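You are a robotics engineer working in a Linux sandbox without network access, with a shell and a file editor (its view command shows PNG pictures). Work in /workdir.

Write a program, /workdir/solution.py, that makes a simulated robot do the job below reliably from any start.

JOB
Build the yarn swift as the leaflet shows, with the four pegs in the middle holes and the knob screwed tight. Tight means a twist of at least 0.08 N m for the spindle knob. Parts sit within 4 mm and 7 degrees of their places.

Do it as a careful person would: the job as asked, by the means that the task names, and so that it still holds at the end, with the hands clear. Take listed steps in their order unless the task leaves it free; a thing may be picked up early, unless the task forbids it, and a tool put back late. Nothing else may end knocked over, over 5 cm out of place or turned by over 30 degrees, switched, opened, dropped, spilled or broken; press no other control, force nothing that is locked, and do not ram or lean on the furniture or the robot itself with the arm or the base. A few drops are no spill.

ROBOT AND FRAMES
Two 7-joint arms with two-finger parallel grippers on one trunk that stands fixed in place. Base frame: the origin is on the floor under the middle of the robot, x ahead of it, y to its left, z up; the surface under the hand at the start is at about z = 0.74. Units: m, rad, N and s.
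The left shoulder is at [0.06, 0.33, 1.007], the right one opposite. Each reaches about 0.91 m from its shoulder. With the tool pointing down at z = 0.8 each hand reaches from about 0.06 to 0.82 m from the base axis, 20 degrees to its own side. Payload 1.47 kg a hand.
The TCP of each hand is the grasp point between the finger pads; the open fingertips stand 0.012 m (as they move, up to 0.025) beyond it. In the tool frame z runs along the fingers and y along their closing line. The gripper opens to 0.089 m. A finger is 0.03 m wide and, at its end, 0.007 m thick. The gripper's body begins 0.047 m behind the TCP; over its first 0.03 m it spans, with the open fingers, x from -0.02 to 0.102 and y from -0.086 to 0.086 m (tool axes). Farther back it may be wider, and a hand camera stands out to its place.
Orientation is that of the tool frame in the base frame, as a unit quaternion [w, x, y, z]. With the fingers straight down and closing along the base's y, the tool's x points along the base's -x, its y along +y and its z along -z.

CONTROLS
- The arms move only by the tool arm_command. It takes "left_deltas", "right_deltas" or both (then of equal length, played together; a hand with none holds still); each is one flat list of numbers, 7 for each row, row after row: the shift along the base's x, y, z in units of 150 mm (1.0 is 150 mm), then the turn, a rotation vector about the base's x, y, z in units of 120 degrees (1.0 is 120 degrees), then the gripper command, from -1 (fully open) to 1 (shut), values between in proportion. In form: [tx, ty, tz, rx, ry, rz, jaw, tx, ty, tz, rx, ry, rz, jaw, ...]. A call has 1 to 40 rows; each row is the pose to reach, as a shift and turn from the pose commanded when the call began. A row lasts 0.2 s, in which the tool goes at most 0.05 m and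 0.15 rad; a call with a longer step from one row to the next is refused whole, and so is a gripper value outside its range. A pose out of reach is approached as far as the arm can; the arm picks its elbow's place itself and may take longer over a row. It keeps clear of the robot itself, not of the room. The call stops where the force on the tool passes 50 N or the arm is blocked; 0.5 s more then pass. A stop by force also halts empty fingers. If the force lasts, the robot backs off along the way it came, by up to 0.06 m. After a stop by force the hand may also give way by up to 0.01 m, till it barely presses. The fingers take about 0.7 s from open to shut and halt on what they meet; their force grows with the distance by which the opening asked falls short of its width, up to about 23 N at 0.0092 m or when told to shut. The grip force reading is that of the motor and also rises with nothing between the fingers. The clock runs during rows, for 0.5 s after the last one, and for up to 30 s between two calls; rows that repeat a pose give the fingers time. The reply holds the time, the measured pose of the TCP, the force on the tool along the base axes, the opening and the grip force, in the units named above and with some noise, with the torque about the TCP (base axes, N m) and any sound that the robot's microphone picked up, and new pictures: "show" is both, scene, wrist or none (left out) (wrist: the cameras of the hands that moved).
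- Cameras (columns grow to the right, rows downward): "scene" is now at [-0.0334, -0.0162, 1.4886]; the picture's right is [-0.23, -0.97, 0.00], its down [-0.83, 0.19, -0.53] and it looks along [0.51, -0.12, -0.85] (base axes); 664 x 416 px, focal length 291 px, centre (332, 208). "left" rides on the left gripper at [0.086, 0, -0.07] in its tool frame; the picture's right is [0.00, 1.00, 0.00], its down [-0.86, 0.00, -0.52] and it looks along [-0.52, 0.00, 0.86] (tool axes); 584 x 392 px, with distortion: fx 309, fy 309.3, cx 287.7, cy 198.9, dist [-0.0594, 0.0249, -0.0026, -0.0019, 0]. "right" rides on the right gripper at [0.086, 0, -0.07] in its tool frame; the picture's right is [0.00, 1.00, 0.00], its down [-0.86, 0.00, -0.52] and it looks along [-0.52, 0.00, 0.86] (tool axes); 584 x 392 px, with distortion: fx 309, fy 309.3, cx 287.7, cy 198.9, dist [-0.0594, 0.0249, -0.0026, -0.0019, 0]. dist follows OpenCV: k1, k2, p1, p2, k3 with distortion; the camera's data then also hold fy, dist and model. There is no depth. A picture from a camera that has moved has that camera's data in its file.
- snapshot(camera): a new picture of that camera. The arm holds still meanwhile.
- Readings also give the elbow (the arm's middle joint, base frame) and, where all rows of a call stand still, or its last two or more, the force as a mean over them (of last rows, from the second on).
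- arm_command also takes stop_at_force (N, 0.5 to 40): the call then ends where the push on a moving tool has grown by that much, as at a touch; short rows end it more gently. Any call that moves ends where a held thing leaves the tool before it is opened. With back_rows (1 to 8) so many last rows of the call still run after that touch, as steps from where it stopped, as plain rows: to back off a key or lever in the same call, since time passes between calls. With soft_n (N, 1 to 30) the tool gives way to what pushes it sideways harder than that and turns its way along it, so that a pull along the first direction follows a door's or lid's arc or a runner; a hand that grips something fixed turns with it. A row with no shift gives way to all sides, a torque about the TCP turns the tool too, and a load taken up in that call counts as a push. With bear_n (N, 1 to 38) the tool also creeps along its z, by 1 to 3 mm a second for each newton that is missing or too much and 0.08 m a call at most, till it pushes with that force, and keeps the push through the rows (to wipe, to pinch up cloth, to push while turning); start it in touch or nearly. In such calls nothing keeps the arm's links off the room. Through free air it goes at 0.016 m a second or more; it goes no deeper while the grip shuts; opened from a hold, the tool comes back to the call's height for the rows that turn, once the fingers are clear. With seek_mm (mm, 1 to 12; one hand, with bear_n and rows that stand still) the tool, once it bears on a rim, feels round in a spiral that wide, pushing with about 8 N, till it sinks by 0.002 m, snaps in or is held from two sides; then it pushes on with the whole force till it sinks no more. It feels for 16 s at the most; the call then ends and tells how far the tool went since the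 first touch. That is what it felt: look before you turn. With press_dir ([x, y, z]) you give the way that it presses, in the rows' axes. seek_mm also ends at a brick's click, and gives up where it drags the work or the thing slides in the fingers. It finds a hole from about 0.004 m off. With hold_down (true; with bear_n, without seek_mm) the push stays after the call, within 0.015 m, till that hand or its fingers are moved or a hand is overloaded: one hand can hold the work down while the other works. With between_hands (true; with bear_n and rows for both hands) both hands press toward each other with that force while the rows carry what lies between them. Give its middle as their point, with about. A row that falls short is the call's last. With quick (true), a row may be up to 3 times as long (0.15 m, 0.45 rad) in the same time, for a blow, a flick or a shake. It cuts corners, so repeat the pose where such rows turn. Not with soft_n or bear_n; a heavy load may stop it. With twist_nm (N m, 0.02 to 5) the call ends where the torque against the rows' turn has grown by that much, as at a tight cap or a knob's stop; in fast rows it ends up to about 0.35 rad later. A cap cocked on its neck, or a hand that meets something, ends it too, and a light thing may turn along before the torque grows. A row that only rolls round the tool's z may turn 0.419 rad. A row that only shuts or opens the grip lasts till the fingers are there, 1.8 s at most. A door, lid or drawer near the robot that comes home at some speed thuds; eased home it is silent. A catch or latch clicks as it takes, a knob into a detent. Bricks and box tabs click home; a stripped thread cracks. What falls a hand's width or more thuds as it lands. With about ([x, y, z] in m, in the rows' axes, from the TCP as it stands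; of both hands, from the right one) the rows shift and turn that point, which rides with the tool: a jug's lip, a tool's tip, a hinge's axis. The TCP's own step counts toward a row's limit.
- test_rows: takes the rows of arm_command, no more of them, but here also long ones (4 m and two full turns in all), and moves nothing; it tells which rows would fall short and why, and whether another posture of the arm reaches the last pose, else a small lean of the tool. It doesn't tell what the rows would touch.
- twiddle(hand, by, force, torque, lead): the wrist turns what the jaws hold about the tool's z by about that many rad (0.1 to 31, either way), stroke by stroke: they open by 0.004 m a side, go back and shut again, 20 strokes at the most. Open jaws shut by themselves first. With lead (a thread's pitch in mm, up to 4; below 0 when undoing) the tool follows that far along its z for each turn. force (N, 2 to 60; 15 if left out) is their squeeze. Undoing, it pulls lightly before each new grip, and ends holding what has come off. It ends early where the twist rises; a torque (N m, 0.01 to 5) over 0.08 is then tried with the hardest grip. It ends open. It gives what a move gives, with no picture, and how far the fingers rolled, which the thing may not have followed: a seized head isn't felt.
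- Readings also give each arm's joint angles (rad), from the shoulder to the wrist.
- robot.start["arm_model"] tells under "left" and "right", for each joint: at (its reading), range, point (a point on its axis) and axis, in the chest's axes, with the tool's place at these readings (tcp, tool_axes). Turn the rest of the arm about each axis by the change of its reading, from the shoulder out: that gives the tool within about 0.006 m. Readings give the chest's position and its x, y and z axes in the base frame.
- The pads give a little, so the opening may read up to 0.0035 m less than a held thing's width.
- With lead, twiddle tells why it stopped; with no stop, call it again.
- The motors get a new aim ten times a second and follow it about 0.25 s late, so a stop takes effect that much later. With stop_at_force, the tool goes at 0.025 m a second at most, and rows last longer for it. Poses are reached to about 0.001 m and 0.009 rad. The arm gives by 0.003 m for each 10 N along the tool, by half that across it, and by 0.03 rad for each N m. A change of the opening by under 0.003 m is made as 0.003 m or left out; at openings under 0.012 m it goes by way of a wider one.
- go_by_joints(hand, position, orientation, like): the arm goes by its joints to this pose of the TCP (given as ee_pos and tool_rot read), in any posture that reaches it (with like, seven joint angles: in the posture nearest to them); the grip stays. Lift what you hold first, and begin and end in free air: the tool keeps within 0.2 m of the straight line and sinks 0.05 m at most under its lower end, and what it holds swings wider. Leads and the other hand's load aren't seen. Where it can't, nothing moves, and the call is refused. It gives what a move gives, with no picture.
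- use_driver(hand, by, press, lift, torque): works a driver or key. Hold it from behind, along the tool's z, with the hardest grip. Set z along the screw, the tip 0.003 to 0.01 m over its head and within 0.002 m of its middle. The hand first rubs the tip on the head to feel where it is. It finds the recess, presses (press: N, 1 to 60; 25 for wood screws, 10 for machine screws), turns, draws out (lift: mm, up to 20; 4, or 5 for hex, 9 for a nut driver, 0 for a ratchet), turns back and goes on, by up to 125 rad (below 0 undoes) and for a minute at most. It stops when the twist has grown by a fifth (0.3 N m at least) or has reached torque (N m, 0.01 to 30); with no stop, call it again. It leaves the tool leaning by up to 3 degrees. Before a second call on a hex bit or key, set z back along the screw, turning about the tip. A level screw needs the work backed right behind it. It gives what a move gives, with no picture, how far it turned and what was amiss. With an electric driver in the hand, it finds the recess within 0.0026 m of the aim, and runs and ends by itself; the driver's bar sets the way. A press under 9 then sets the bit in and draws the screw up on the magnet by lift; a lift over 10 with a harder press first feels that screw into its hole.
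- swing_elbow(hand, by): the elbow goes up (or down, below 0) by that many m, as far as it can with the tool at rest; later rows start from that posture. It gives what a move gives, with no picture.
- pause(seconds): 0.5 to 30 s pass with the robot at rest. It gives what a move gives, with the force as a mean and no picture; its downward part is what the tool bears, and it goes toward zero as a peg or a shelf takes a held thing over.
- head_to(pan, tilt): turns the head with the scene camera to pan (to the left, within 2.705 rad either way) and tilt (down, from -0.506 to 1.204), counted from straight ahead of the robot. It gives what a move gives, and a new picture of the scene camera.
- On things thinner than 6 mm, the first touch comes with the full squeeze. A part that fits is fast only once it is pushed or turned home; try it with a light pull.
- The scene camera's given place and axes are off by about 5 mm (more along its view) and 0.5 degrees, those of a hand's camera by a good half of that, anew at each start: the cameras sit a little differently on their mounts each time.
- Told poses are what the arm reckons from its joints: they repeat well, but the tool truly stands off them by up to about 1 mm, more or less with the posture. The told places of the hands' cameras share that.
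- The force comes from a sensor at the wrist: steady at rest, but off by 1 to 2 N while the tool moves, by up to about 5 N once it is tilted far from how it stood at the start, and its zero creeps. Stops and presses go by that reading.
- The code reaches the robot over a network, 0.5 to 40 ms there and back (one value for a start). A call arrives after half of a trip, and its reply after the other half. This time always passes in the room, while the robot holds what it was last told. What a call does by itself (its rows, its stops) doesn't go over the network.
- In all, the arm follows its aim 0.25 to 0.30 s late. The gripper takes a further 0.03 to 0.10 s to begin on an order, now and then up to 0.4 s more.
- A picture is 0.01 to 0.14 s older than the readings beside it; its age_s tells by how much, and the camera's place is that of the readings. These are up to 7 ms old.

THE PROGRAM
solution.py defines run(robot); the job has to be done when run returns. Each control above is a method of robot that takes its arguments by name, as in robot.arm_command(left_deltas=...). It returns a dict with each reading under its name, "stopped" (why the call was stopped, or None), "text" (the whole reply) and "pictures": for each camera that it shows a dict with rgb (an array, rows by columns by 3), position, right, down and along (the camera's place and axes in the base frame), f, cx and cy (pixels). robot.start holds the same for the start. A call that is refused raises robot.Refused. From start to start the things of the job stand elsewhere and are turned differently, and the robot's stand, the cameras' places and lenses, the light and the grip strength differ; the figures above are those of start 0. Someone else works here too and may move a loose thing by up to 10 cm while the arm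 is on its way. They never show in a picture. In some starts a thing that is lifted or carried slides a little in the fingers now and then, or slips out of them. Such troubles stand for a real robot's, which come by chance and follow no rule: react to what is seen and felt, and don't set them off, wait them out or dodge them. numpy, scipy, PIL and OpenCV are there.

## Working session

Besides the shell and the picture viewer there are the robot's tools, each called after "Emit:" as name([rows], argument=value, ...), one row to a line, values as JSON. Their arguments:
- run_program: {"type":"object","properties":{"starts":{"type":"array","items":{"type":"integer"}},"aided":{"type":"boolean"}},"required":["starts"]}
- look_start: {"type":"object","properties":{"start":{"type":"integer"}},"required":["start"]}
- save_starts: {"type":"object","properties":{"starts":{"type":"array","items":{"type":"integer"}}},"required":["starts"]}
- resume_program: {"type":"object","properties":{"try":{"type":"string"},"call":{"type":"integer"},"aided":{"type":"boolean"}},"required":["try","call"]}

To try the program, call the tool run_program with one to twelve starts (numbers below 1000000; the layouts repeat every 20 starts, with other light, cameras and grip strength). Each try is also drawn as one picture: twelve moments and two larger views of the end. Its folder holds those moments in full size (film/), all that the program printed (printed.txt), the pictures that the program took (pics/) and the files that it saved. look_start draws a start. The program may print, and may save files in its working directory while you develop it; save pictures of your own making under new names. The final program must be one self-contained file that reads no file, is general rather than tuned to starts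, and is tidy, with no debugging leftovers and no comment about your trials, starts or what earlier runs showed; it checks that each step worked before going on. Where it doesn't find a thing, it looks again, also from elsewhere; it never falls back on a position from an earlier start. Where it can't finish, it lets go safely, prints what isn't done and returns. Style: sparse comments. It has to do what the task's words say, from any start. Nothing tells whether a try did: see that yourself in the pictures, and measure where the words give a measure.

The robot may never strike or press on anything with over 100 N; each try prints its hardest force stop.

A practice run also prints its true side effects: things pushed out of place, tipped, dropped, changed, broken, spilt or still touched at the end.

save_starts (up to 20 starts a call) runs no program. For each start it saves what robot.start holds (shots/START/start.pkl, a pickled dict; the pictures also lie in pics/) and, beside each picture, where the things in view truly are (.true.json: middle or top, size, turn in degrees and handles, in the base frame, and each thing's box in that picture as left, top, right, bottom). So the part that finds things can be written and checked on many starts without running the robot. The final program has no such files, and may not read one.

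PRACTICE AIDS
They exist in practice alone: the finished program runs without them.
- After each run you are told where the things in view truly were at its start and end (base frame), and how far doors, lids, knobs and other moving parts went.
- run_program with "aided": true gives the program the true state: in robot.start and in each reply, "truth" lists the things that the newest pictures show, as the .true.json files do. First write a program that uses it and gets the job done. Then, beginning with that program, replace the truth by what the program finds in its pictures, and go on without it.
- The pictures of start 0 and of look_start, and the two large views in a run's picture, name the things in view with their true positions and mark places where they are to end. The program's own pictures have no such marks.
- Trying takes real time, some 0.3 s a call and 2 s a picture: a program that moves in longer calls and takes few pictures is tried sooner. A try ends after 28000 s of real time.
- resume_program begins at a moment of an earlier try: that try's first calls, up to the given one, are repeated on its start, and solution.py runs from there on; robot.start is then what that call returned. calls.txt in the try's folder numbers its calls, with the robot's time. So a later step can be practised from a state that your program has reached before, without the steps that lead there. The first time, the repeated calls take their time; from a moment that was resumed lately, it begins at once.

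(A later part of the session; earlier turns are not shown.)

```bash
cd /workdir && cat src/d_*.py src/e_*.py src/f_*.py
```

```text
# ---------------------------------------------------------------- finding things by colour and outline

CELL = 0.0025
GRID_X, GRID_Y = np.meshgrid(np.arange(0.05, 1.05, CELL), np.arange(-0.85, 0.75, CELL), indexing='ij')
CORNER = np.array([GRID_X[0, 0], GRID_Y[0, 0]])
# colour, length, width (0 for a disc) and the height at which the outline is sought
LOOKS = {
    'spindle foot': ('dark', 0.22, 0.036, 0.010), 'cross foot': ('dark', 0.22, 0.036, 0.010),
    'lower arm': ('light', 0.32, 0.030, 0.009), 'upper arm': ('light', 0.32, 0.030, 0.009),
    'ring': ('teal', 0.046, 0, 0.010), 'knob': ('pink', 0.030, 0, 0.011),
    'holder': ('holder', 0.096, 0.096, 0.014), 'peg': ('dark', 0.086, 0.014, 0.008),
}


def cell_of(points):
    index = np.int32(((np.asarray(points)[..., :2] - CORNER) / CELL).round())
    return np.clip(index[..., 0], 0, GRID_X.shape[0] - 1), np.clip(index[..., 1], 0, GRID_X.shape[1] - 1)


def ramp(value, zero, one):
    return np.clip((value - zero) / (one - zero), 0, 1)


def colours(view):
    """How much each pixel looks like each material, judged against the table: the greenest large area."""
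    if not hasattr(view, 'colours'):
        log = np.log(view.smooth + 8)
        red, blue, light = log[..., 0] - log[..., 1], log[..., 2] - log[..., 1], log.mean(2)
        redness = np.where((red > -0.38) & (blue < -0.02) & (light > 3.9), red, 9)
        green = redness < np.percentile(redness, 2) + 0.09
        red, blue = red - np.median(red[green]), blue - np.median(blue[green])
        glare = ramp(view.smooth[..., 1], 235, 252)
        table = ramp(np.hypot(red, blue), 0.13, 0.07) * (light > 3.3)
        small = [cv2.resize(np.float32(a), None, fx=0.125, fy=0.125, interpolation=cv2.INTER_AREA) for a in (table * light, table)]
        total, count = (cv2.GaussianBlur(a, (0, 0), 5) + 1e-3 * a.mean() + 1e-9 for a in small)
        light = light - cv2.resize(total / count, tuple(view.size))
        wood = ramp(red, 0.14, 0.26) * ramp(blue, 0.14, 0.06)
        pale = ramp(light - 1.2 * (blue + 0.17), -0.5, -0.15)
        view.colours = {'table': table, 'glare': glare, 'light': wood * pale, 'dark': wood * (1 - pale),
                        'holder': wood * (0.6 + 0.4 * pale) * ramp(blue, -0.03, -0.10),
                        'teal': ramp(red, -0.15, -0.32), 'pink': ramp(red, 0.2, 0.35) * ramp(blue, 0.10, 0.2)}
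    return view.colours


def from_above(view, images, z, window=np.s_[:, :]):
    """Picture-sized images, laid onto the level plane at z."""
    x, y = GRID_X[window], GRID_Y[window]
    pixels = np.float32(view.project(np.dstack([x, y, np.full(x.shape, z)])))
    return [cv2.remap(np.float32(image), pixels, None, cv2.INTER_LINEAR) for image in images]


def stencil(length, width, yaw):
    """Weights for the inside of an outline and for a band round it."""
    half = int((np.hypot(length, width) / 2 + 0.03) / CELL)
    x, y = np.mgrid[-half:half + 1, -half:half + 1] * CELL
    along = np.abs(x * np.cos(yaw) + y * np.sin(yaw)) - length / 2
    out = np.maximum(along, np.abs(y * np.cos(yaw) - x * np.sin(yaw)) - width / 2) if width else np.hypot(x, y) - length / 2
    weight = 1 + 2.0 * (along > -0.02) * (length > 2 * width > 0)
    inner, band = ramp(out, 0.002, -0.004) * weight, ramp(out, 0.002, 0.008) * (out < 0.018) * weight
    return np.float32(inner / inner.sum()), np.float32(band / band.sum())


def candidates(view, name, known=(), near=None, radius=0.18, z=TABLE, count=3):
    """Likely (score, pose) of a part lying at height z, best first; known bodies are left out of the picture."""
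    colour, length, width, height = LOOKS[name]
    window = np.s_[:, :]
    if near is not None:
        span = radius + length / 2 + 0.03
        (i0, i1), (j0, j1) = cell_of([near[:2] - span, near[:2] + span])
        window = np.s_[i0:i1 + 1, j0:j1 + 1]
    seen = ~view.silhouettes([*known, *view.fingers], 1)
    own, table = colours(view)[colour], colours(view)['table']
    inner, outer = from_above(view, [seen * (1.5 * own - 0.5), seen * (0.3 + 0.7 * table - 1.3 * own)], z + height, window)
    yaws = np.arange(0, np.pi / 2 if length == width else np.pi, 0.05 if length > 0.1 else 0.08) if width else [0.0]
    best, best_yaw = np.full(inner.shape, -9.0), np.zeros(inner.shape)
    for yaw in yaws:
        fill, band = (cv2.filter2D(image, -1, kernel, borderType=cv2.BORDER_CONSTANT)
                      for image, kernel in zip((inner, outer), stencil(length, width, yaw)))
        score = np.minimum(fill, (fill + band) / 2)
        best_yaw[score > best] = yaw
        best = np.maximum(best, score)
    x, y, found = GRID_X[window], GRID_Y[window], []
    if near is not None:
        best[np.hypot(x - near[0], y - near[1]) > radius] = -9
    for _ in range(count):
        at = np.unravel_index(best.argmax(), best.shape)
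        if best[at] < 0.3:
            break
        T = flat(x[at], y[at], z, best_yaw[at])
        found.append((float(best[at]), T))
        local = apply(inverse(T), np.dstack([x, y, 0 * x]))
        best[(np.abs(local[..., 0]) < length * 0.7) & (np.abs(local[..., 1]) < (width or length) * 0.8)] = -9
    return found


class Paint:
    """Where a picture shows a part's colour, apart from the other things."""

    def __init__(self, view, name, others):
        self.view, self.name, self.own = view, name, colours(view)[LOOKS[name][0]]
        alike = [other for other in others if LOOKS[other.name][0] == LOOKS[name][0]]
        self.open, self.unlike = (~view.silhouettes([*bodies, *view.fingers], 2) for bodies in (others, alike))

    def patches(self):
        """The pixels at the two ends of each patch."""
        ends = {}
        for mask in (self.open, self.unlike):
            mask = cv2.morphologyEx(np.uint8(mask & (self.own > 0.5)), cv2.MORPH_OPEN, np.ones((2, 2), np.uint8), anchor=(0, 0))
            _, labels, stats, _ = cv2.connectedComponentsWithStats(mask)
            for k in np.flatnonzero(stats[1:, cv2.CC_STAT_AREA] > 14 / (self.view.T[2, 3] - TABLE) ** 2) + 1:
                pixels = np.argwhere(labels == k)[:, ::-1]
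                middle = pixels.mean(0)
                axis = np.linalg.svd(pixels - middle, full_matrices=False)[2][0]
                along = (pixels - middle) @ axis
                ends[tuple(middle.round())] = middle + np.outer([along.min(), along.max()], axis)
        return list(ends.values())

    def likeness(self, T):
        """How well the colour fills the part's outline at a pose, and ends there."""
        inner, rim, outer = (self.view.silhouettes([part(self.name, T)], grow) for grow in (0, 2, 7))
        shown, band = inner & self.unlike & (self.open | (self.own > 0.5)), outer & ~rim & self.open
        return self.own[shown].sum() / (shown.sum() + 0.1 * inner.sum() + 1) - self.own[band].sum() / (band.sum() + 1)


def rests(view, name, ends):
    """Poses in which a fallen part would show as a patch with these ends, of which one may be hidden."""
    length = PEG_LENGTH if name == 'peg' else LOOKS[name][1]
    half = LOOKS[name][3] * UP
    for z in TABLE + half[2] + np.array([0.0, 0.02, 0.054]):
        if name in SQUAT:
            spot = pose(view.sight(ends, z).mean(0) - half)
            yield from (spot, *(on_side(name, spot @ flat(0, 0, 0, a * np.pi / 5)) for a in range(10)))
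            yield from [upturned(name, spot)] * (name == 'knob')
            continue
        for pixels, rise in product((ends, ends[::-1]), (0.0, 0.02, -0.02, 0.05, -0.05)):
            a, b = view.sight(pixels, np.array([z, z + rise]))
            along = unit(b - a)
            across = unit(np.cross(UP, along))
            spot = pose(a + along * length / 2, np.c_[along, across, np.cross(along, across)]) @ pose(-half)
            if b[2] > TABLE and name == 'peg':
                yield from (on_side(name, spot), on_side(name, spot @ flat(0, 0, 0, np.pi)), *[pose(a - half)] * (not rise))
            elif b[2] > TABLE:
                yield spot


def right_way_round(view, body):
    """Whether the end of a knob that faces the camera shows the bore just when it should."""
    facing = unit(view.T[:3, 3] - body.middle) @ body.T[:3, 2]
    if body.name != 'knob' or abs(facing) < 0.55:
        return True
    spots = [turn(UP * a)[:, 0] * r + UP * KNOB_HEIGHT * (facing > 0) for r in (0.001, 0.008) for a in np.arange(8) * np.pi / 4]
    pixels = np.float32(view.project(apply(body.T, spots))).reshape(2, 8, 2)
    middle, rim = np.median(cv2.remap(view.smooth, pixels, None, cv2.INTER_LINEAR)[..., 0], axis=1)
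    return (middle < 0.7 * rim) == (facing < 0)


def notch_shows(view, body):
    """How sharply the brightness changes along a bar's top, round the ends of its notch."""
    height = body.shape.boxes[0][1][2]
    x, y = np.meshgrid(np.arange(-0.036, 0.0361, 0.001), np.linspace(-0.010, 0.010, 9))
    pixels = np.float32(view.project(apply(body.T, np.dstack([x, y, np.full(x.shape, height)]))))
    light = np.log(cv2.remap(view.tones[..., 0].copy(), pixels, None, cv2.INTER_LINEAR) + 8).mean(0)
    return float(np.abs(light[4:] - light[:-4])[np.abs(x[0, 2:-2]) > 0.012].mean())


# ---------------------------------------------------------------- arms

def finger_reach(opening):
    """How far the fingertips stand beyond the TCP."""
    return 0.025 - 0.013 * (opening / 0.089) ** 3


def fingers_at(opening):
    """The solids of the fingers, as they hide things from the hand's camera."""
    shape, half, tip = Shape(), opening / 2, finger_reach(opening)
    for s in (-1, 1):
        for x, inner, outer, z0, z1 in ((0.0165, 0.0, 0.008, tip - 0.045, tip),
                                        (0.0105, 0.0, 0.014, tip - 0.060, tip - 0.007),
                                        (0.0190, 0.002, 0.040, tip - 0.085, tip - 0.044)):
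            y0, y1 = sorted((s * (half + inner), s * (half + outer)))
            shape.boxes.append((np.array([-x, y0, z0]), np.array([x, y1, z1])))
    return shape


def gripper_points(opening):
    """Points on the outside of the gripper, its camera and the wrist, in the tool frame."""
    half, tip = opening / 2, finger_reach(opening)
    side = [(half, tip), (half + 0.007, tip), (half + 0.013, tip - 0.008), (half + 0.014, -0.01),
            (half + 0.026, -0.025), (0.05 + half * 0.4, -0.035), (0.068 + half * 0.4, -0.047)]
    points = [(x, s * y, z) for y, z in side for s in (-1, 1) for x in (-0.015, -0.005, 0.005, 0.015)]
    points += [(x, y, -0.047) for x in np.arange(-0.02, 0.021, 0.01) for y in np.arange(-0.04, 0.041, 0.01)]
    points += [(x, y, -0.047) for x in np.linspace(0.03, 0.102, 8) for y in (-0.02, -0.007, 0.007, 0.02)]
    points += [(0.108, y, z) for y in (-0.02, 0.02) for z in (-0.07, -0.1)]
    points += [(r * np.cos(a), r * np.sin(a), z) for r, z in ((0.04, -0.077), (0.052, -0.11), (0.06, -0.16), (0.07, -0.22))
               for a in np.arange(20) * np.pi / 10]
    return np.array(points)


class Hand:
    def __init__(self, robot, side):
        self.robot, self.side = robot, side
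        self.sign = 1 if side == 'left' else -1
        self.model = {key: np.array(value) for key, value in robot.start['arm_model'][side].items()}
        self.chest = pose(robot.start['chest position'], np.array(robot.start['chest axes']).T)
        self.shoulder = apply(self.chest, self.model['point'][0])
        self.rest = downward(0.30, self.sign * 0.48, 1.03, np.pi)
        self.mount, self.view = Mount(), None
        # the held part, its pose in the tool frame, and its pose before the camera when it was last known to sit fast
        self.held = self.hold = self.taken = None
        self.missed = []
        self.note(robot.start)
        self.jaw = float(np.clip(1 - 2 * self.opening / 0.0888, -1, 1))

    def note(self, reply):
        self.reply = reply
        w, x, y, z = reply[self.side + '_tool_rot']
        self.T = pose(reply[self.side + '_ee_pos'], Rotation.from_quat([x, y, z, w]).as_matrix())
        self.joints = np.array(reply[self.side + '_joint angles'])
        self.opening = reply[self.side + '_opening']
        self.force = np.array(reply.get(self.side + '_mean force', reply[self.side + '_contact_force']))
        if self.held:
            self.held.T = self.T @ self.hold
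        return reply

    def forward(self, joints):
        """The tool's pose and its Jacobian at these joint angles."""
        T, axes, points = self.chest, [], []
        for angle, axis, point in zip(joints - self.model['at'], self.model['axis'], self.model['point']):
            axes.append(T[:3, :3] @ axis)
            points.append(apply(T, point))
            T = T @ pose(point, turn(axis * angle)) @ pose(-point)
        T = T @ pose(self.model['tcp'], self.model['tool_axes'].T)
        return T, np.hstack([np.cross(axes, T[:3, 3] - points), axes]).T

    def bearing(self, T):
        return np.arctan2(T[1, 3] - self.shoulder[1], T[0, 3] - self.shoulder[0])

    def wrist(self, T):
        """The last joint's turn, about the vertical, with the elbow up."""
        return wrap(yaw_of(T) - self.bearing(T) - np.pi)

    def slack(self, T):
        """How far a pose lies inside the arm's reach, in m; below 0 it is out of reach."""
        flange = T[:3, 3] - 0.247 * T[:3, 2] - self.shoulder
        out = np.hypot(*flange[:2])
        span = np.hypot(out - 0.076 * abs(T[2, 2]), flange[2] - 0.076 * (T[:2, 2] @ flange[:2]) / out)
        wrist, across = 2.8 - 0.8 * lean_of(T) - abs(self.wrist(T)), 1.35 + self.sign * np.arctan2(flange[1], flange[0])
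        missed = [np.linalg.norm((T - M)[:3] * [0.1, 0.1, 0.1, 1]) - 0.04 for M in self.missed]
        outward = T[:2, 2] @ flange[:2] / out
        return min(0.648 - span, out - 0.17, 0.2 * wrist, 0.4 * across, 0.2 * (0.5 - outward), *missed)

    def posture(self, T):
        """Joint angles for a pose with the elbow up, or None."""
        joints = np.array([-self.sign * self.bearing(T), 0, 0, 2.0, 0, 1.1, self.sign * self.wrist(T)])
        for _ in range(40):
            now, J = self.forward(joints)
            miss = np.r_[T[:3, 3] - now[:3, 3], turn_vector(T[:3, :3] @ now[:3, :3].T)]
            if np.abs(miss).max() < 3e-4:
                low, high = self.model['range'].T
                return joints if ((joints > low + 0.05) & (joints < high - 0.05)).all() else None
            J[:, 2] = 0
            joints = joints + np.clip(J.T @ np.linalg.solve(J @ J.T + 1e-4 * np.eye(6), miss), -0.4, 0.4)
        return None

    def line(self, start, end, step):
        """Poses from start to end, turning the way that keeps the wrist off its stop."""
        swing = wrap(self.bearing(end) - self.bearing(start)) + self.wrist(end) - self.wrist(start)
        lean = turn_vector(start[:3, :3].T @ turn(-UP * swing) @ end[:3, :3])
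        shift = end[:3, 3] - start[:3, 3]
        count = int(max(np.linalg.norm(shift) / step, (abs(swing) + np.linalg.norm(lean)) / 0.14)) + 1
        return [pose(start[:3, 3] + shift * t, turn(UP * swing * t) @ start[:3, :3] @ turn(lean * t))
                for t in np.arange(1, count + 1) / count]

    def play(self, shifts, turns, **options):
        """One call; tells whether it was stopped."""
        rows = np.c_[np.array(shifts) / 0.15, np.array(turns) / np.radians(120), np.full(len(turns), self.jaw)]
        return bool(self.note(self.robot.arm_command(**{self.side + '_deltas': rows.ravel().tolist()}, **options))['stopped'])

    def follow(self, poses, **options):
        while poses:
            count = 1
            while count < min(len(poses), 40) and np.trace(poses[count][:3, :3] @ self.T[:3, :3].T) > -0.9:
                count += 1
            if self.play([T[:3, 3] - self.T[:3, 3] for T in poses[:count]],
                         [turn_vector(T[:3, :3] @ self.T[:3, :3].T) for T in poses[:count]], **options):
                return True
            poses = poses[count:]
        return False

    def roll(self, angle, step=0.145, **options):
        """Turns the tool on the spot, clockwise as seen from above."""
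        count = int(np.ceil(angle / step - 1e-6))
        return self.play(np.zeros((count, 3)), np.outer(np.arange(1, count + 1) * angle / count, -UP), **options)

    def move(self, *targets, step=0.04, rest=1, **options):
        poses = [self.T]
        for target in targets:
            poses += self.line(poses[-1], target, step)
        return self.follow(poses[1:] + poses[-1:] * rest, **options)

    def circle(self, centre):
        """Spirals out and in with a light push, so that a load that rests on a rim finds its way in."""
        self.follow([shifted(centre, turn(UP * 8 * np.pi * t)[:, 0] * 0.0014 * np.sin(np.pi * t) - UP * (0.0005 + 0.0015 * t))
                     for t in np.arange(1, 37) / 36], stop_at_force=8)

    def grip(self, opening):
        self.jaw = float(np.clip(1 - 2 * opening / 0.089, -1, 1))
        self.move(rest=2)

    def twist(self):
        """The torque on the resting tool about the vertical."""
        return np.mean([self.note(self.robot.pause(seconds=0.5))[self.side + '_ft_torque'][2] for _ in range(3)])

    def twisted(self):
        return max(abs(self.joints[2]), abs(self.joints[4])) > 0.6

    def look(self):
        picture = self.robot.snapshot(camera=self.side)['pictures'][self.side]
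        self.view = View(picture, self.mount, [Body(fingers_at(self.opening), self.T)])
        return self.view

    def straighten(self, T):
        """Goes to a pose in free air, in the posture with the elbow up."""
        joints = self.posture(T)
        if joints is None:
            return
        x, y, z, w = Rotation.from_matrix(T[:3, :3]).as_quat().tolist()
        try:
            self.note(self.robot.go_by_joints(hand=self.side, position=T[:3, 3].tolist(), orientation=[w, x, y, z],
                                              like=joints.tolist()))
        except self.robot.Refused:
            self.note(self.robot.swing_elbow(hand=self.side, by=0.3))


# ---------------------------------------------------------------- free space

def distance_map(mask):
    return cv2.distanceTransform(np.uint8(~mask), cv2.DIST_L2, 5) * CELL


def underside(body):
    """Points on a part's outside, in its own frame, for keeping it clear of things."""
    if body.shape.boxes:
        _, length, width, _ = LOOKS[body.name]
        return np.array([(x, y, 0) for x in np.linspace(-length / 2, length / 2, 29) for y in (-width / 2, 0, width / 2)])
    return np.vstack(body.shape.hulls() + [np.outer(np.linspace(0, body.shape.drums[-1][1], 8), UP)])


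class Room:
    """The table's top, the leaning leaflets and the other things on it, as the head camera shows them."""
    CLUTTER_HEIGHT, LEAFLET_SLOPE = 0.04, np.radians(58)

    def __init__(self, view, known):
        shown = colours(view)
        green, glare, parts = (a > 0.5 for a in from_above(
            view, [shown['table'], shown['glare'], view.silhouettes(known, 3)], TABLE))
        opened = cv2.morphologyEx(np.uint8(green | parts), cv2.MORPH_OPEN, np.ones((5, 5), np.uint8))
        _, labels, stats, _ = cv2.connectedComponentsWithStats(opened)
        main = (labels == 1 + stats[1:, cv2.CC_STAT_AREA].argmax()) & green
        corners = cv2.boxPoints(cv2.minAreaRect(cv2.findNonZero(np.uint8(main))))
        top = cv2.fillConvexPoly(np.zeros(green.shape, np.uint8), np.int32(corners.round()), 1) > 0
        self.to_edge = distance_map(~top)
        other = (self.to_edge > 0.012) & ~green & ~parts
        large = cv2.morphologyEx(np.uint8(other), cv2.MORPH_OPEN, np.ones((17, 41), np.uint8))
        _, labels = cv2.connectedComponents(large)
        rear = GRID_X[top].max() - 0.05
        leaflets = np.isin(labels, labels[(large > 0) & (GRID_X > rear)])
        front = np.where(leaflets, GRID_X, rear + 0.15).min(0)
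        self.leaflet_front = cv2.erode(front[None], np.ones((1, 21), np.uint8))[0]
        clutter = np.uint8(other & ~glare & (GRID_X < self.leaflet_front))
        solid = cv2.morphologyEx(clutter, cv2.MORPH_OPEN, np.ones((3, 3), np.uint8))
        self.to_clutter = distance_map(np.where(distance_map(parts) < 0.02, solid, clutter) > 0)

    def is_table(self, place):
        i, j = cell_of(place)
        return self.to_edge[i, j] > 0.008 and place[0] < self.leaflet_front[j] + 0.01

    def is_taken(self, place):
        return self.to_clutter[cell_of(place)] < 0.006

    def tour(self):
        """Places from which hand cameras see the whole table."""
        x = GRID_X[self.to_edge > 0].min()
        return [np.array([x + ahead, y, TABLE]) for y, ahead in ((0.3, 0.1), (0.3, 0.28), (0.05, 0.28), (0.05, 0.1),
                                                                  (-0.2, 0.1), (-0.2, 0.3), (-0.42, 0.3), (-0.42, 0.1))]

    def gap_map(self, bodies, height=0.0):
        """A map of the distance from the nearest thing that reaches up to a height."""
        mask = np.zeros(GRID_X.shape, np.uint8)
        for hull in (apply(body.T, hull) for body in bodies for hull in body.shape.hulls()):
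            if hull[:, 2].max() > TABLE + height:
                cv2.fillConvexPoly(mask, cv2.convexHull(np.stack(cell_of(hull)[::-1], 1)), 1)
        return np.minimum(distance_map(mask > 0), self.gaps(np.dstack([GRID_X, GRID_Y, np.full(mask.shape, TABLE + height)]), []))

    def gaps(self, points, bodies):
        """Each point's distance from the nearest thing; all things count as reaching down to the table."""
        i, j = cell_of(points)
        height = points[..., 2] - TABLE
        gap = np.hypot(self.to_clutter[i, j], np.maximum(height - self.CLUTTER_HEIGHT, 0))
        slope = self.LEAFLET_SLOPE
        leaflet = (self.leaflet_front[j] - points[..., 0]) * np.sin(slope) + height * np.cos(slope)
        gap = np.minimum(gap, np.maximum(leaflet, height - 0.27))
        for body in bodies:
            local = apply(inverse(body.T), points)
            if body.T[2, 2] < 0.9:
                hull = np.vstack(body.shape.hulls())
                low, high = hull.min(0), hull.max(0)
                out = np.maximum(np.maximum(low - local, local - high), 0)
                gap = np.minimum(gap, np.linalg.norm(out, axis=-1))
                continue
            for low, high in body.shape.boxes:
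                out = np.maximum(local - high, [1, 1, 0] * (low - local) - UP)
                gap = np.minimum(gap, np.linalg.norm(np.maximum(out, 0), axis=-1) + np.minimum(out.max(-1), 0))
            if body.shape.drums:
                out = np.hypot(local[..., 0], local[..., 1]) - max(r for _, _, r in body.shape.drums)
                over = local[..., 2] - body.shape.drums[-1][1]
                gap = np.minimum(gap, np.hypot(np.maximum(out, 0), np.maximum(over, 0)) + np.minimum(np.maximum(out, over), 0))
        return gap
```

```bash
cd /workdir && cat src/g_*.py
```

```text
# ---------------------------------------------------------------- what is where

# height of the underside above the table, and turn from the spindle foot
SEATS = {'spindle foot': (0.0, 0.0), 'cross foot': (0.0, np.pi / 2), 'ring': (0.018, 0.0),
         'lower arm': (0.038, 0.0), 'upper arm': (0.038, np.pi / 2), 'knob': (0.055, 0.0)}
FEET, ARMS = ('spindle foot', 'cross foot'), ('lower arm', 'upper arm')
BARS = FEET + ARMS
# how far a fit may shift and turn things
LYING = (0.004, 0.004, 0.001, 0.003, 0.003, 0.03)
LEANING = (0.004, 0.004, 0.0015, 0.015, 0.015, 0.03)
SEATED = (0.002, 0.002, 0.003, 0.02, 0.02, 0.03)
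UNSURE = (0.006, 0.006, 0.006, 0.01, 0.01, 0.01)
FALLEN = (0.01, 0.01, 0.01, 0.15, 0.15, 0.15)
LEVEL = (0.01, 0.01, 0.01, 0.005, 0.005, 0.15)
SPINNING = (0.0004, 0.0004, 0.0002, 0.001, 0.001, 0.05)
LAP_PLAY = (0.0002, 0.0002, 0.0001, 0.001, 0.001, 0.012)
FINE, WIDE = (9, 6, 4, 2.5, 2, 2), (14, 9, 6, 4, 2.5, 2, 2)


def log(*words):
    pass


def seat_on(foot, name):
    height, turned = SEATS[name]
    return foot @ flat(0, 0, height, turned)


def peg_seats(lower, upper):
    return [arm @ pose([s * MIDDLE_HOLE, 0, ARM[2] - TENON]) for arm in (lower, upper) for s in (-1, 1)]


def rack_seats(holder):
    return [holder @ pose([x * HOLDER_PITCH, y * HOLDER_PITCH, HOLDER[2] - TENON]) for x in (-0.5, 0.5) for y in (-0.5, 0.5)]


def at_seat(body, seat):
    """The knob counts while it is still high on its thread."""
    miss = inverse(seat) @ body.T
    log('seated', body.name, miss[:3, 3] * 1000, np.degrees(lean_of(miss)), np.degrees(wrap(yaw_of(miss), np.pi)))
    askew = miss[2, 2] < np.cos(0.09) or body.name in BARS and abs(wrap(yaw_of(miss), np.pi)) > 0.09
    return np.hypot(*miss[:2, 3]) < 0.003 and -0.004 < miss[2, 3] < 0.003 + THREAD * (body.name == 'knob') and not askew


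def nearest_turn(T, like, period):
    """T, turned about its own z by whole periods to come nearest to another pose."""
    miss = yaw_of(like) - yaw_of(T)
    return T @ flat(0, 0, 0, miss - wrap(miss, period))


def settle(bodies):
    """Sets bodies whose first about rests on the bare table exactly so; tells whether it does."""
    lead = bodies[0]
    T = on_table(lead.T)
    if lead.T[2, 2] < -0.85:
        T = upturned(lead.name, T)
    elif not lead.upright:
        T = on_side(lead.name, flat(*lead.middle[:2], TABLE, np.arctan2(lead.T[1, 2], lead.T[0, 2])))
    resting = np.linalg.norm(T[:3, 2] - lead.T[:3, 2]) < max(0.03, 0.0055 / LOOKS[lead.name][1]) and abs(T[2, 3] - lead.T[2, 3]) < 0.004
    if resting:
        carry(bodies, T @ inverse(lead.T))
    return resting


class Scene:
    """The parts and their poses, kept up to date from pictures."""

    def __init__(self):
        self.parts = {name: part(name, flat(0.45, 0, TABLE)) for name in (*SEATS, 'holder')}
        self.pegs = [part('peg', T) for T in rack_seats(self.parts['holder'].T)]
        self.racked, self.built = list(self.pegs), []
        self.lost = [*self.parts.values(), *self.pegs]
        self.room = None

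    def bodies(self, *without):
        return [body for body in [*self.parts.values(), *self.pegs] if body not in without and body not in self.lost]

    def company(self, body):
        """The bodies that go where this one goes."""
        if body in self.built:
            return list(self.built)
        if body in self.racked or body.name == 'holder':
            return [self.parts['holder'], *self.racked]
        return [body]

    def is_loose(self, body):
        return body not in [*self.built, *self.racked, self.parts['holder']]

    def lose(self, body):
        self.lost += [other for other in self.company(body) if other not in self.lost]

    def put(self, body, T):
        bodies = self.company(body)
        carry(bodies, T @ inverse(body.T))
        self.lost = [other for other in self.lost if other not in bodies]

    def seat(self, name):
        T = seat_on(self.parts['spindle foot'].T, name)
        if name == 'upper arm':
            T = flat(*T[:3, 3], yaw_of(self.parts['lower arm'].T) + np.pi / 2)
        return T

    def holes(self):
        return peg_seats(*(self.parts[name].T for name in ARMS))

    def vacant(self):
        return [k for k, T in enumerate(self.holes()) if all(apart(T, peg.T) > 0.01 for peg in self.pegs if peg in self.built)]

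    def seats(self, body):
        """Where a loose part can go in the swift as it now stands."""
        names = [*SEATS, 'peg']
        earlier = names[:names.index(body.name)] if body.name in names else []
        if not earlier or any(self.parts[name] not in self.built for name in earlier):
            return []
        return [self.holes()[k] for k in self.vacant()] if body.name == 'peg' else [self.seat(body.name)]

    def rack_room(self, body):
        """Where a peg that was taken from the holder may have dropped back into it."""
        seats = rack_seats(self.parts['holder'].T) if body.name == 'peg' else []
        return [T for T in seats if all(apart(T, peg.T) > 0.01 for peg in self.racked)]

    def survey(self, view):
        """First guesses for all parts from a picture of the head camera."""
        for notched, plain in (FEET, ARMS):
            pair = [part(plain, T) for score, T in candidates(view, plain, count=2) if score > 0.7]
            for body in pair:
                fit([view], [Group([body], LYING)], reaches=(3, 2, 2))
            pair.sort(key=lambda body: -notch_shows(view, body))
            names = (plain,) if len(pair) == 1 and notch_shows(view, pair[0]) < 0.02 else (notched, plain)
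            for name, body in zip(names, pair):
                self.put(self.parts[name], on_table(body.T))
        for name, least in (('holder', 0.5), ('ring', 0.6), ('knob', 0.6)):
            for score, T in candidates(view, name, self.bodies(), count=1):
                if score > least:
                    self.put(self.parts[name], T)

    def track(self, view, bodies, spread=LYING, starts=None, reaches=FINE, least=0.65, frame=None, joints=()):
        """Fits bodies that move as one, but for their joints; they keep their poses unless the picture bears a fit out."""
        before = [body.T for body in bodies]
        others, best = self.bodies(*bodies), (0.0, before)
        spread = spread if view.mount.sure else np.maximum(spread, UNSURE)
        for start in [before[0]] if starts is None else starts:
            for body, T in zip(bodies, before):
                body.T = start @ inverse(before[0]) @ T
            fit([view], [Group(bodies, spread, frame), *(Group(*joint) for joint in joints)], others, reaches)
            best = max(best, (agreement(view, bodies, others), [body.T for body in bodies]), key=lambda pair: pair[0])
            if best[0] > 0.92 and bodies[0].name not in ROUND:
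                break
        log('track', view, bodies, others, best)
        for body, T in zip(bodies, best[1] if best[0] >= least else before):
            body.T = T
        return best[0] if best[0] >= least else 0.0

    def guesses(self, view, body, near, z=TABLE, period=np.pi):
        """Spots where the picture shows the part's colour and outline, and no other known part is."""
        others = self.bodies(*self.company(body))
        found = candidates(view, body.name, (), near, 0.2, z) if body.upright and body.name != 'peg' else []
        spots = [nearest_turn(T, body.T, np.pi / 2 if body.name == 'holder' else period) for _, T in found
                 if not any(np.linalg.norm(T[:3, 3] - other.T[:3, 3]) < 0.015 for other in others)]
        return [T @ pose([along, 0, 0]) for along in ((0, 0.012, -0.012) if body.name in BARS else (0,)) for T in spots]

    def spot(self, view, body, near=None):
        """Finds a part in a picture: where it was, else by its colour and outline nearby. Tells how well it fits."""
        if body in self.built:
            return self.spot_swift(view, near)
        bodies = self.company(body)
        lead, spread = bodies[0], LYING if settle(bodies) else LEANING
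        if lead.name == 'peg':
            score = self.track(view, bodies, spread, [lead.T @ pose(UP * z) for z in (0, 0.003, -0.003, 0.006, -0.006)], (6, 3, 2, 2), 0.55)
        else:
            score = self.track(view, bodies, spread, least=0.75)
        if not score:
            score = self.track(view, bodies, spread, [lead.T] + self.guesses(view, lead, lead.middle if near is None else near), WIDE)
        if not score or not right_way_round(view, lead):
            return 0.0
        self.put(lead, lead.T if view.mount.sure else on_table(lead.T))
        return score

    def leads(self, paint):
        """Patches of a part's colour on the table, with their places; those on other things come last."""
        found = [(ends, paint.view.sight(ends, TABLE + 0.01).mean(0)) for ends in paint.patches()]
        found = [(ends, place) for ends, place in found if self.room.is_table(place)]
        return sorted(found, key=lambda lead: self.room.is_taken(lead[1]))

    def seek(self, views, body, near):
        """Finds a lost part, which may also be at a seat, lie on its side, or lean on other things."""
        if not self.is_loose(body) or not views[-1].mount.sure:
            return self.spot(views[-1], body, near)
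        others, best = self.bodies(body), (0.0, body.T)
        homes = [(seat, self.built) for seat in self.seats(body)] + [(seat, self.racked) for seat in self.rack_room(body)]
        paints = [Paint(view, body.name, others) for view in views]
        starts = [shifted(body.T, (views[0].T[:3, 3] - body.middle) * k) for k in (0, 0.04, -0.04, 0.08, -0.08)]
        starts += [seat for seat, _ in homes]
        for k, (ends, _) in enumerate(self.leads(paints[-1])[:6]):
            ranked = sorted(rests(views[-1], body.name, ends), key=lambda T: -sum(paint.likeness(T) for paint in paints))
            starts += ranked[:4 if k > 1 else 36 if body.name in SQUAT else 8]
        for body.T in starts:
            fit(views, [Group([body], LEVEL if body.name in SQUAT else FALLEN)], others, WIDE)
            edges = np.mean([agreement(view, [body], others) for view in views])
            colour = min(paint.likeness(body.T) for paint in paints)
            log('rest', edges, colour, body.T[:3, 3] * 1000, body.T[:3, 2])
            shows = edges > 0.75 and colour > 0.25 or min(edges, colour) > 0.5 and edges + colour > 0.6 + 0.4 * len(views)
            foreign, lowest = self.room.is_taken(body.middle), apply(body.T, underside(body))[:, 2].min() - TABLE
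            likely = -0.015 < lowest < 0.075 and not (foreign and body.name == 'peg')
            if shows and likely and all(right_way_round(view, body) for view in views):
                best = max(best, (edges + colour - 0.5 * foreign, body.T), key=lambda pair: pair[0])
        score, body.T = best
        log('sought', len(views), score, body.T[:3, 3] * 1000, body.T[:3, 2])
        if score:
            settle([body])
            self.put(body, body.T)
            for seat, company in homes if len(views) > 1 else ():
                if at_seat(body, seat):
                    company.append(body)
        return score

    def joints(self, bodies):
        """What can turn within the swift: each bar a little in its lap joint, and the arms on the spindle."""
        pegs = [body for body in bodies if body.name == 'peg']
        bars = [[bar] + [peg for peg in pegs if bar.name in ARMS and abs(apply(inverse(bar.T), peg.T[:3, 3])[1]) < 0.02]
                for bar in bodies if bar.name in BARS]
        top = [body for body in bodies if body.name in ARMS] + pegs
        return [(bar, LAP_PLAY) for bar in bars] + [(top, SPINNING)] * (0 < len(top) < len(bodies))

    def spot_swift(self, view, near=None):
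        """Finds what is built; its arms may have turned on the feet."""
        settle(self.built)
        top = [body for body in self.built if body.name in (*ARMS, 'peg')]
        base = [body for body in self.built if body not in top]
        if not self.track(view, self.built, least=0.75, joints=self.joints(self.built)):
            seen, rest = (top, base) if top else (base, [])
            lead, before, joints = seen[0], seen[0].T, self.joints(seen)
            starts = [before @ flat(0, 0, 0, a) for a in (0, -0.08, 0.08, -0.16, 0.16, -0.27, -0.4, -0.55, 0.3, 0.5)]
            found = self.track(view, seen, starts=starts, reaches=WIDE, least=0.65, joints=joints)
            if not found:
                period = np.pi / sum(body.name in BARS for body in seen)
                starts = self.guesses(view, lead, before[:3, 3] if near is None else near, before[2, 3], period)
                found = self.track(view, seen, starts=[before] + starts, reaches=WIDE, least=0.6, joints=joints)
            if not found:
                return False
            if rest:
                carry(rest, pose(lead.T[:3, 3] - before[:3, 3]))
                turned = yaw_of(lead.T) - yaw_of(before)
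                starts = [rest[0].T @ flat(0, 0, 0, a) for a in (turned, 0, turned / 2, turned - 0.12, turned + 0.12)]
                carry(rest, starts[0] @ inverse(rest[0].T))
                self.lost = [body for body in self.lost if body not in self.built]
                self.track(view, rest, SPINNING, starts, least=0.55, joints=self.joints(rest))
        self.put(self.built[0], self.built[0].T)
        return True

    def glance(self, view, *without):
        """Brings the loose parts that a picture shows up to date; a lying peg that doesn't show has rolled off."""
        for body in self.bodies(*self.built, *self.racked, *without):
            if view.inside(view.project(body.middle), 30) and not self.spot(view, body) and body.name == 'peg':
                if Paint(view, 'peg', self.bodies(body)).open[tuple(np.int32(view.project(body.middle))[::-1])]:
                    self.lose(body)

    def spot_load(self, view, hand):
        """Fits the held part, which may have slid down and swung between the pads."""
        body = hand.held
        pads = downward(*apply(hand.T, [0, 0, finger_reach(hand.opening) - 0.008]), yaw_of(hand.T))
        before = body.T = view.told @ hand.taken
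        score = self.track(view, [body], (0.0007, 0.001, 0.0005, 0.012, 0.008, 0.008), least=0.45, frame=pads)
        shifted_by = np.linalg.norm(((body.T - before)[:3, 3] @ pads[:3, :3])[::2])
        if score < 0.72 or shifted_by > 0.0012:
            # a peg held from above hangs straight, and its dark top shows too little to tell a swing from a slide
            hanging = body.name == 'peg' and hand.hold[2, 2] < -0.87
            swings, play = ((0,), 0.004) if hanging else ((0, 0.1, -0.1, 0.22, -0.22), 0.06)
            starts = [pads @ pose([0, 0, z], turn([0, swing, 0])) @ inverse(pads) @ before for swing in swings for z in (0, 0.004, 0.008)]
            least = max(score - 0.03 if shifted_by > 0.0012 else score + 0.1, 0.6)
            slid = self.track(view, [body], (0.0004, 0.001, 0.003, 0.012, play, 0.008), starts, WIDE, least, pads)
            if slid:
                score, hand.taken = slid, inverse(view.told) @ body.T
        hand.hold = inverse(hand.T) @ body.T
        log('hold', body.name, score, hand.hold[:3, 3] * 1000, np.degrees(turn_vector((inverse(before) @ body.T)[:3, :3])), shifted_by * 1000)
        return score

    def seated(self, view, body, seat):
        """Whether the picture shows the part at its seat."""
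        return self.track(view, [body], SEATED, least=0.55) and at_seat(body, seat)
```

```bash
cd /workdir && cat src/h_*.py
```

```text
# ---------------------------------------------------------------- planning

# width between the fingers, and how high on the part the fingertips are set
GRIPS = {'spindle foot': (0.036, 0.003), 'cross foot': (0.036, 0.003), 'lower arm': (0.030, 0.003),
         'upper arm': (0.030, 0.003), 'ring': (0.046, 0.004), 'knob': (0.030, 0.005), 'peg': (0.015, 0.058)}
# for a part on its side: cost, place along it, and tilt of the tool
LYING_GRIPS = {'ring': ((0, 0, 0), (0, 0, 1.0)), 'knob': ((0, 0, 0), (0, 0, 1.0)),
               'peg': ((0, 0.005, 0), (0, 0.017, 1.0), (0.3, 0.017, 0.85), (0.3, 0.033, 0), (0.5, -0.018, 0))}
JAW_PLAY = 0.014
Plan = namedtuple('Plan', 'cost hand hold grasp goal place')


def holds(body):
    """Ways to hold a part as it now rests: (cost, the part's pose in the tool frame)."""
    name = body.name
    width, height = GRIPS[name]

    def tool(x, z, yaw=0.0, tilt=0.0):
        return downward(x, 0, z, yaw) @ pose([0, 0, 0], turn([0, tilt, 0])) @ pose([0, 0, -finger_reach(width)])

    if name in BARS:
        return [(cost + 0.5 * (side < 0), inverse(tool(side * x * np.cos(yaw), height, yaw)))
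                for x, cost in ((0.039, 0.0), (0.062, 0.8), (0.09, 1.5)) for side in (1, -1) for yaw in (0, np.pi)]
    if body.upright:
        return [(lean * 2, inverse(tool(0, height, tilt=-lean))) for lean in ((0.0, 0.25, 0.5) if name == 'peg' else (0.0,))]
    lifts = (0.0, 0.0025) if body.middle[2] > TABLE + ROUND[name][1] + 0.003 else (0.0,)
    return [(cost + 600 * lift, inverse(tool(x, 0.003 + lift + 0.015 * np.sin(tilt), yaw, tilt)) @ on_side(name, np.eye(4)))
            for cost, x, tilt in LYING_GRIPS[name] for yaw in (0, np.pi) for lift in lifts]


def spins(T, name):
    """The poses that are the same as T for this part; of one that leans or lies, only those that keep the jaws level."""
    count = 2 if name in BARS else 24
    if name in ROUND and lean_of(T) > 0.1:
        T, count = T @ flat(0, 0, 0, np.arctan2(-T[2, 1], -T[2, 0])), 1 + (abs(T[2, 2]) > 0.85)
    return [T @ flat(0, 0, 0, 2 * np.pi * k / count) for k in range(count)]


def least_along(field, x, y, yaw, half):
    """The least value of a map along each of many lines."""
    t = np.linspace(-half, half, 15)[:, None]
    return field[cell_of(np.dstack([x + t * np.cos(yaw), y + t * np.sin(yaw)]))].min(0)


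class Planner:
    def __init__(self, scene, hands):
        self.scene, self.hands = scene, hands

    def gap(self, hand, poses, opening):
        """The least distance of the gripper and its load from everything, over these poses."""
        points = gripper_points(opening)
        if hand.held:
            points = np.vstack([points, apply(hand.hold, underside(hand.held))])
        points = np.vstack([apply(T, points) for T in poses])
        return min(self.scene.room.gaps(points, self.scene.bodies(hand.held)).min(), points[:, 2].min() - TABLE)

    def route(self, hand, target):
        """The clearance and the corners of the best way; loads are carried low, empty hands go high."""
        lowest = min(hand.T[2, 3], target[2, 3], 1.1)
        leaning = max(lean_of(hand.T), lean_of(target)) > 0.35
        ways = [(z, back, plumb) for back in (0.0, 0.1, 0.2) for plumb in {False, leaning} for z in np.arange(lowest, 1.11, 0.015)]
        if not hand.held and apart(hand.T, target) > 0.03:
            ways.sort(key=lambda way: max(TABLE + 0.17 - way[0], 0))
        routes = []
        for z, back, plumb in ways:
            stops = [at_height(T, max(z, T[2, 3])) for T in (hand.T, target)]
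            if back or plumb:
                via = [downward(*T[:3, 3], yaw_of(T)) if plumb else T for T in stops]
                stops[1:1] = [shifted(T, [np.clip(0.3 - T[0, 3], -back, 0), 0, 0]) for T in via]
            poses = stops[:1] + [T for a, b in zip(stops, stops[1:]) for T in hand.line(a, b, 0.012)]
            slack = min(hand.slack(T) for T in poses) - min(0, hand.slack(hand.T), hand.slack(target))
            routes.append((min(self.gap(hand, poses, hand.opening), 0.025 + 3 * slack), stops))
            if routes[-1][0] >= 0.02:
                break
        return max(routes, key=lambda route: route[0])

    def viewpoint(self, hands, place, yaw=None, height=0.19):
        """A hand, and a pose from which its camera sees a place well."""
        options = []
        for hand, turned, lean, ahead, higher in product(hands, np.arange(16) * np.pi / 8 + (yaw or 0), (0.0, 0.3),
                                                         (0.0, 0.04, -0.04, -0.1), (0.0, 0.035)):
            T = downward(*place[:2], TABLE + height + higher, turned) @ pose([0, 0, 0], turn([0, lean, 0])) @ pose([ahead, 0, 0])
            wish = abs(hand.wrist(T)) * 0.02 if yaw is None else abs(wrap(turned - yaw)) * 0.2
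            cost = wish + lean + abs(ahead) + 3 * higher - 10 * min(hand.slack(T), 0.02) + 0.1 * apart(T, hand.T)
            options.append((cost, hand, T))
        for _, hand, T in sorted(options, key=lambda option: option[0]):
            if hand.slack(T) > 0 and self.gap(hand, [T], 0.089) > 0.025:
                return hand, T
        return None

    def rate(self, hand, poses, body):
        """The cost of each tool pose for holding a part."""
        outline = gripper_points(GRIPS[body.name][0] + JAW_PLAY)
        points = np.array([apply(T, outline) for T in poses])
        gaps = self.scene.room.gaps(points, self.scene.bodies(body)).min(1)
        slack = np.array([min(hand.slack(T), hand.slack(shifted(T, UP * 0.09))) for T in poses])
        cost = (30 * np.maximum(0.02 - gaps, 0) + 150 * np.maximum(0.008 - gaps, 0) + 12 * np.maximum(0.05 - slack, 0)
                + 0.03 * np.abs([hand.wrist(T) for T in poses]))
        return np.where((gaps > 0.002) & (slack > 0) & (points[..., 2].min(1) > TABLE), cost, np.inf)

    def is_free(self, body, goal, support):
        return self.scene.room.gaps(apply(goal, underside(body)), self.scene.bodies(body, *support)).min() > 0.004

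    def grasps(self, body):
        """The ways to take a part up, as (cost, hand, the tool's pose, hold); none if something lies over it."""
        points, sky = apply(body.T, underside(body)), body.middle + 10 * UP
        for other in self.scene.bodies(*self.scene.company(body)):
            back = inverse(other.T)
            if other.middle[2] > body.middle[2] and other.shape.hides(apply(back, points), apply(back, sky), -0.002).any():
                return []
        starts, found = [body.T] if body.name in BARS else spins(body.T, body.name), []
        for hand, (cost, hold) in product(self.hands, holds(body)):
            costs = cost + self.rate(hand, [T @ inverse(hold) for T in starts], body)
            found.append((costs.min(), hand, starts[costs.argmin()] @ inverse(hold), hold))
        return sorted((grasp for grasp in found if np.isfinite(grasp[0])), key=lambda grasp: grasp[0])

    def transfer(self, body, goals, support=()):
        """The best plan for taking a part to one of the goals, or None."""
        free = [(k, T) for k, goal in enumerate(goals) if self.is_free(body, goal, support) for T in spins(goal, body.name)]
        best = None
        for cost, hand, grasp, hold in self.grasps(body) if free else ():
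            if best and cost >= best.cost:
                break
            costs = cost + self.rate(hand, [T @ inverse(hold) for _, T in free], body)
            if costs.min() < (best.cost if best else np.inf):
                k, place = free[costs.argmin()]
                best = Plan(costs.min(), hand, inverse(grasp) @ body.T, grasp, k, place @ inverse(grasp @ hold) @ body.T)
        return best

    def goals(self, body):
        """Where a loose part has to go next; a ring or knob that has fallen over is first stood up."""
        return self.scene.seats(body) if body.upright or body.name == 'peg' else self.clearings(body, 10)

    def cost(self, body, goals, support=()):
        plan = self.transfer(body, goals, support)
        return plan.cost if plan else 20

    def rehearse(self, site, aside):
        """Goes through the whole job in thought; gives its cost, and the moves that come before the building."""
        scene, foot = self.scene, self.scene.parts['spindle foot']
        before = [(body, body.T) for body in scene.bodies()]
        total, moves, placed = 0.0, [], [foot]
        for body in aside:
            plan = self.transfer(body, self.clearings(body, 3, site))
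            total += plan.cost if plan else np.inf
            if plan:
                body.T = plan.place
                moves.append((body, plan.place))
        if site is not foot.T:
            total += self.cost(foot, [site])
            foot.T = site
            moves.append((foot, site))
        steps = [(scene.parts[name], seat_on(site, name)) for name in list(SEATS)[1:]]
        for body, goal in steps + list(zip(scene.pegs, peg_seats(*(seat_on(site, name) for name in ARMS)))):
            total += self.cost(body, [goal], placed)
            body.T = goal
            placed.append(body)
        for body, T in before:
            body.T = T
        return total, moves

    def sites(self):
        """Places to build at, as (cost for being cramped, pose of the spindle foot, loose parts to set aside first)."""
        scene, room = self.scene, self.scene.room
        foot, loose = scene.parts['spindle foot'], [scene.parts[name] for name in list(SEATS)[1:]]
        x, y, yaw = (np.r_[now, a.ravel()] for now, a in zip((*foot.T[:2, 3], yaw_of(foot.T)), np.meshgrid(
            np.arange(0.25, 0.68, 0.01), np.arange(-0.3, 0.35, 0.01), np.arange(0, np.pi, np.pi / 18))))

        def along(field, half, turns):
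            return np.min([np.ones(len(x))] + [least_along(field, x, y, yaw + a, half) for a in turns], 0)

        # a loose part is in the way only of the bars that are laid before it
        feet_gaps, arm_gaps = {}, {}
        for body in loose:
            field, earlier = room.gap_map([body]), list(SEATS)[:list(SEATS).index(body.name)]
            feet_gaps[body] = along(field, 0.1, [SEATS[name][1] for name in FEET if name in earlier])
            arm_gaps[body] = along(field, 0.15, [SEATS[name][1] for name in ARMS if name in earlier])
        fixed = scene.bodies(foot, *loose)
        low, tall, both = np.minimum(room.gap_map(fixed), room.to_edge), room.gap_map(fixed, 0.038), (0, np.pi / 2)
        feet_gaps[foot], arm_gaps[foot] = along(low, 0.1, both), along(tall, 0.15, both)
        creep = along(tall, 0.15, [a - b for a in both for b in (0.2, 0.4)]) - 0.018
        sweep = tall[cell_of(np.stack([x, y], 1))] - 0.16
        reach = [np.hypot(x - hand.shoulder[0], y - hand.shoulder[1]) for hand in self.hands]
        basic = (25 * np.maximum(0.025 - creep, 0) + 5 * np.maximum(0.02 - sweep, 0) + 10 * np.maximum(reach[0] - 0.58, 0)
                 + 10 * np.maximum(reach[1] - 0.52, 0) + 0.3 * np.hypot(x - x[0], y - y[0]) + 0.7 * (np.arange(len(x)) > 0))
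        sites = []
        for aside in (choice for count in range(4) for choice in combinations(loose, count)):
            feet, arms = (np.min([gaps[body] for body in gaps if body not in aside], 0) - 0.02 for gaps in (feet_gaps, arm_gaps))
            cost = basic + 40 * np.maximum(0.035 - feet, 0) + 25 * np.maximum(0.04 - arms, 0) + sum(0.8 + 0.5 * (body.name in BARS) for body in aside)
            cost[np.minimum(feet, arms) < 0.008] = np.inf
            for _ in range(5):
                k = cost.argmin()
                sites.append((cost[k], flat(x[k], y[k], TABLE, yaw[k]) if k else foot.T, aside))
                cost[(np.hypot(x - x[k], y - y[k]) < 0.025) & (np.abs(wrap(yaw - yaw[k], np.pi)) < 0.3)] = np.inf
        return sorted((site for site in sites if np.isfinite(site[0])), key=lambda site: site[0])

    def preparations(self):
        """The moves, as (part, pose), that leave the spindle foot at a good place with room round it."""
        options = [(np.inf, [])]
        for count, (cost, site, aside) in enumerate(self.sites()[:30]):
            best = cheapest(options)[0]
            if cost + 1.5 > best or count > 7 and best < 20:
                break
            total, moves = self.rehearse(site, aside)
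            options.append((cost + total, moves))
            log('site', site[:2, 3] * 1000, np.degrees(yaw_of(site)), [b.name for b in aside], len(moves), cost, cost + total)
        return cheapest(options)[1]

    def clearings(self, body, count, site=None, lying=False):
        """Poses at so many spots on the open table, near to the part and out of the way of a swift at the site."""
        scene = self.scene
        site = scene.parts['spindle foot'].T if site is None else site
        x, y, yaw = (a.ravel() for a in np.meshgrid(np.arange(0.2, 0.7, 0.02), np.arange(-0.4, 0.5, 0.02), np.arange(0, np.pi, np.pi / 12)))
        swift = [] if body.name == 'spindle foot' else [part(name, seat_on(site, name)) for name in ARMS]
        field = np.minimum(scene.room.gap_map(scene.bodies(body) + swift), scene.room.to_edge + 0.02)
        if body.name == 'peg':
            field = np.minimum(field, np.hypot(GRID_X - site[0, 3], GRID_Y - site[1, 3]) - 0.16)
        _, length, width, _ = LOOKS[body.name]
        gap = least_along(field, x, y, yaw, (length - width) / 2 * (body.name in BARS)) - GRIPS[body.name][0] / 2
        cost = (30 * np.maximum((0.045 if body.upright else 0.09) - gap, 0)
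                + np.hypot(x - body.T[0, 3], y - body.T[1, 3]) + np.hypot(x - site[0, 3], y - site[1, 3]))
        cost[(gap < 0.01) | (least_along(scene.room.to_edge, x, y, yaw, length / 2) < (0.06 if lying else 0.01))] = np.inf
        spots = []
        while len(spots) < count and np.isfinite(cost[k := cost.argmin()]):
            spots.append(flat(x[k], y[k], TABLE, yaw[k]))
            cost[np.hypot(x - x[k], y - y[k]) < 0.04] = np.inf
        return [on_side(body.name, spot @ flat(0, 0, 0, a * np.pi / 4)) for spot in spots for a in range(8)] if lying else spots

    def unloading(self, hand):
        """Where the hand, pointing down, can put its load on the table, or None."""
        body, options = hand.held, [(np.inf, None)]
        outline = np.vstack([gripper_points(hand.opening), apply(hand.hold, underside(body))])
        middle = apply(inverse(hand.T), body.middle)
        for spot, yaw in product(self.clearings(body, 12), np.arange(8) * np.pi / 4):
            T = spot @ downward(0, 0, outline[:, 2].max() + 0.001, yaw) @ pose([-middle[0], -middle[1], 0])
            if self.is_free(body, T @ hand.hold, ()):
                options.append((self.rate(hand, [T], body)[0] + apart(T, hand.T) + 0.5 * abs(np.sin(yaw)), T @ hand.hold))
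        return cheapest(options)[1]

    def handle(self, moved, motion):
        """The best (cost, hand, bar, hold) for moving bodies of the swift by one of their bars."""
        ways = [(cost, hand, bar, hold) for hand in self.hands for bar in moved if bar.name in BARS for cost, hold in holds(bar)]
        costs = 0
        for step in (motion, inverse(motion)):
            costs += np.array([0.2 * cost + self.rate(hand, [bar.T @ inverse(hold)], bar)[0] for cost, hand, bar, hold in ways])
            carry(moved, step)
        return costs.min(), *ways[costs.argmin()][1:]

    def slides(self, body):
        """Shifts of the swift that take it away from a part and meet nothing else."""
        scene, room = self.scene, self.scene.room
        bars = [apply(bar.T, underside(bar)) for bar in scene.built if bar.name in BARS]
        own, others = apply(body.T, underside(body)), scene.bodies(body, *scene.built)
        near, now = room.gaps(own, scene.built).min(), room.gaps(np.vstack(bars), others).min()
        for length, angle in product((0.025, 0.05, 0.08), np.arange(12) * np.pi / 6) if near < 0.06 else ():
            shifts = np.outer([0.25, 0.5, 0.75, 1], turn(UP * angle)[:, 0] * length)[:, None]
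            if (room.gaps(own - shifts, scene.built).min() > min(near - 0.002, 0.005)
                    and room.gaps(np.vstack(bars) + shifts, others).min() > min(now - 0.001, 0.008)
                    and room.to_edge[cell_of(np.vstack(bars[:2]) + shifts)].min() > 0.005):
                yield shifts[-1, 0]

    def hindrance(self, body):
        """The cost of taking a part to its goal: over 20 if it can only be taken up, and 40 if not even that."""
        plan = self.transfer(body, self.goals(body), self.scene.built)
        return plan.cost if plan else min([40] + [20 + grasp[0] for grasp in self.grasps(body)])

    def way_clearing(self, body):
        """What to move where so that a part can be taken to its goal: itself, another loose part, or the swift."""
        scene, options = self.scene, [(self.hindrance(body) - 1, None, None)]
        moves = [(other, T) for other in filter(scene.is_loose, scene.bodies())
                 for T in self.clearings(other, 6 if other is body else 3, lying=not other.upright)]
        moves += [(scene.built[0], shifted(scene.built[0].T, shift)) for shift in self.slides(body)]
        for other, T in moves:
            before = other.T
            if other in scene.built:
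                first = 1 + 10 * apart(T, before) + self.handle(scene.built, T @ inverse(before))[0]
            else:
                first = self.cost(other, [T])
            if first < min(cheapest(options)[0], 20):
                scene.put(other, T)
                options.append((first + self.hindrance(body), other, T))
                scene.put(other, before)
        return cheapest(options)[1:]
```

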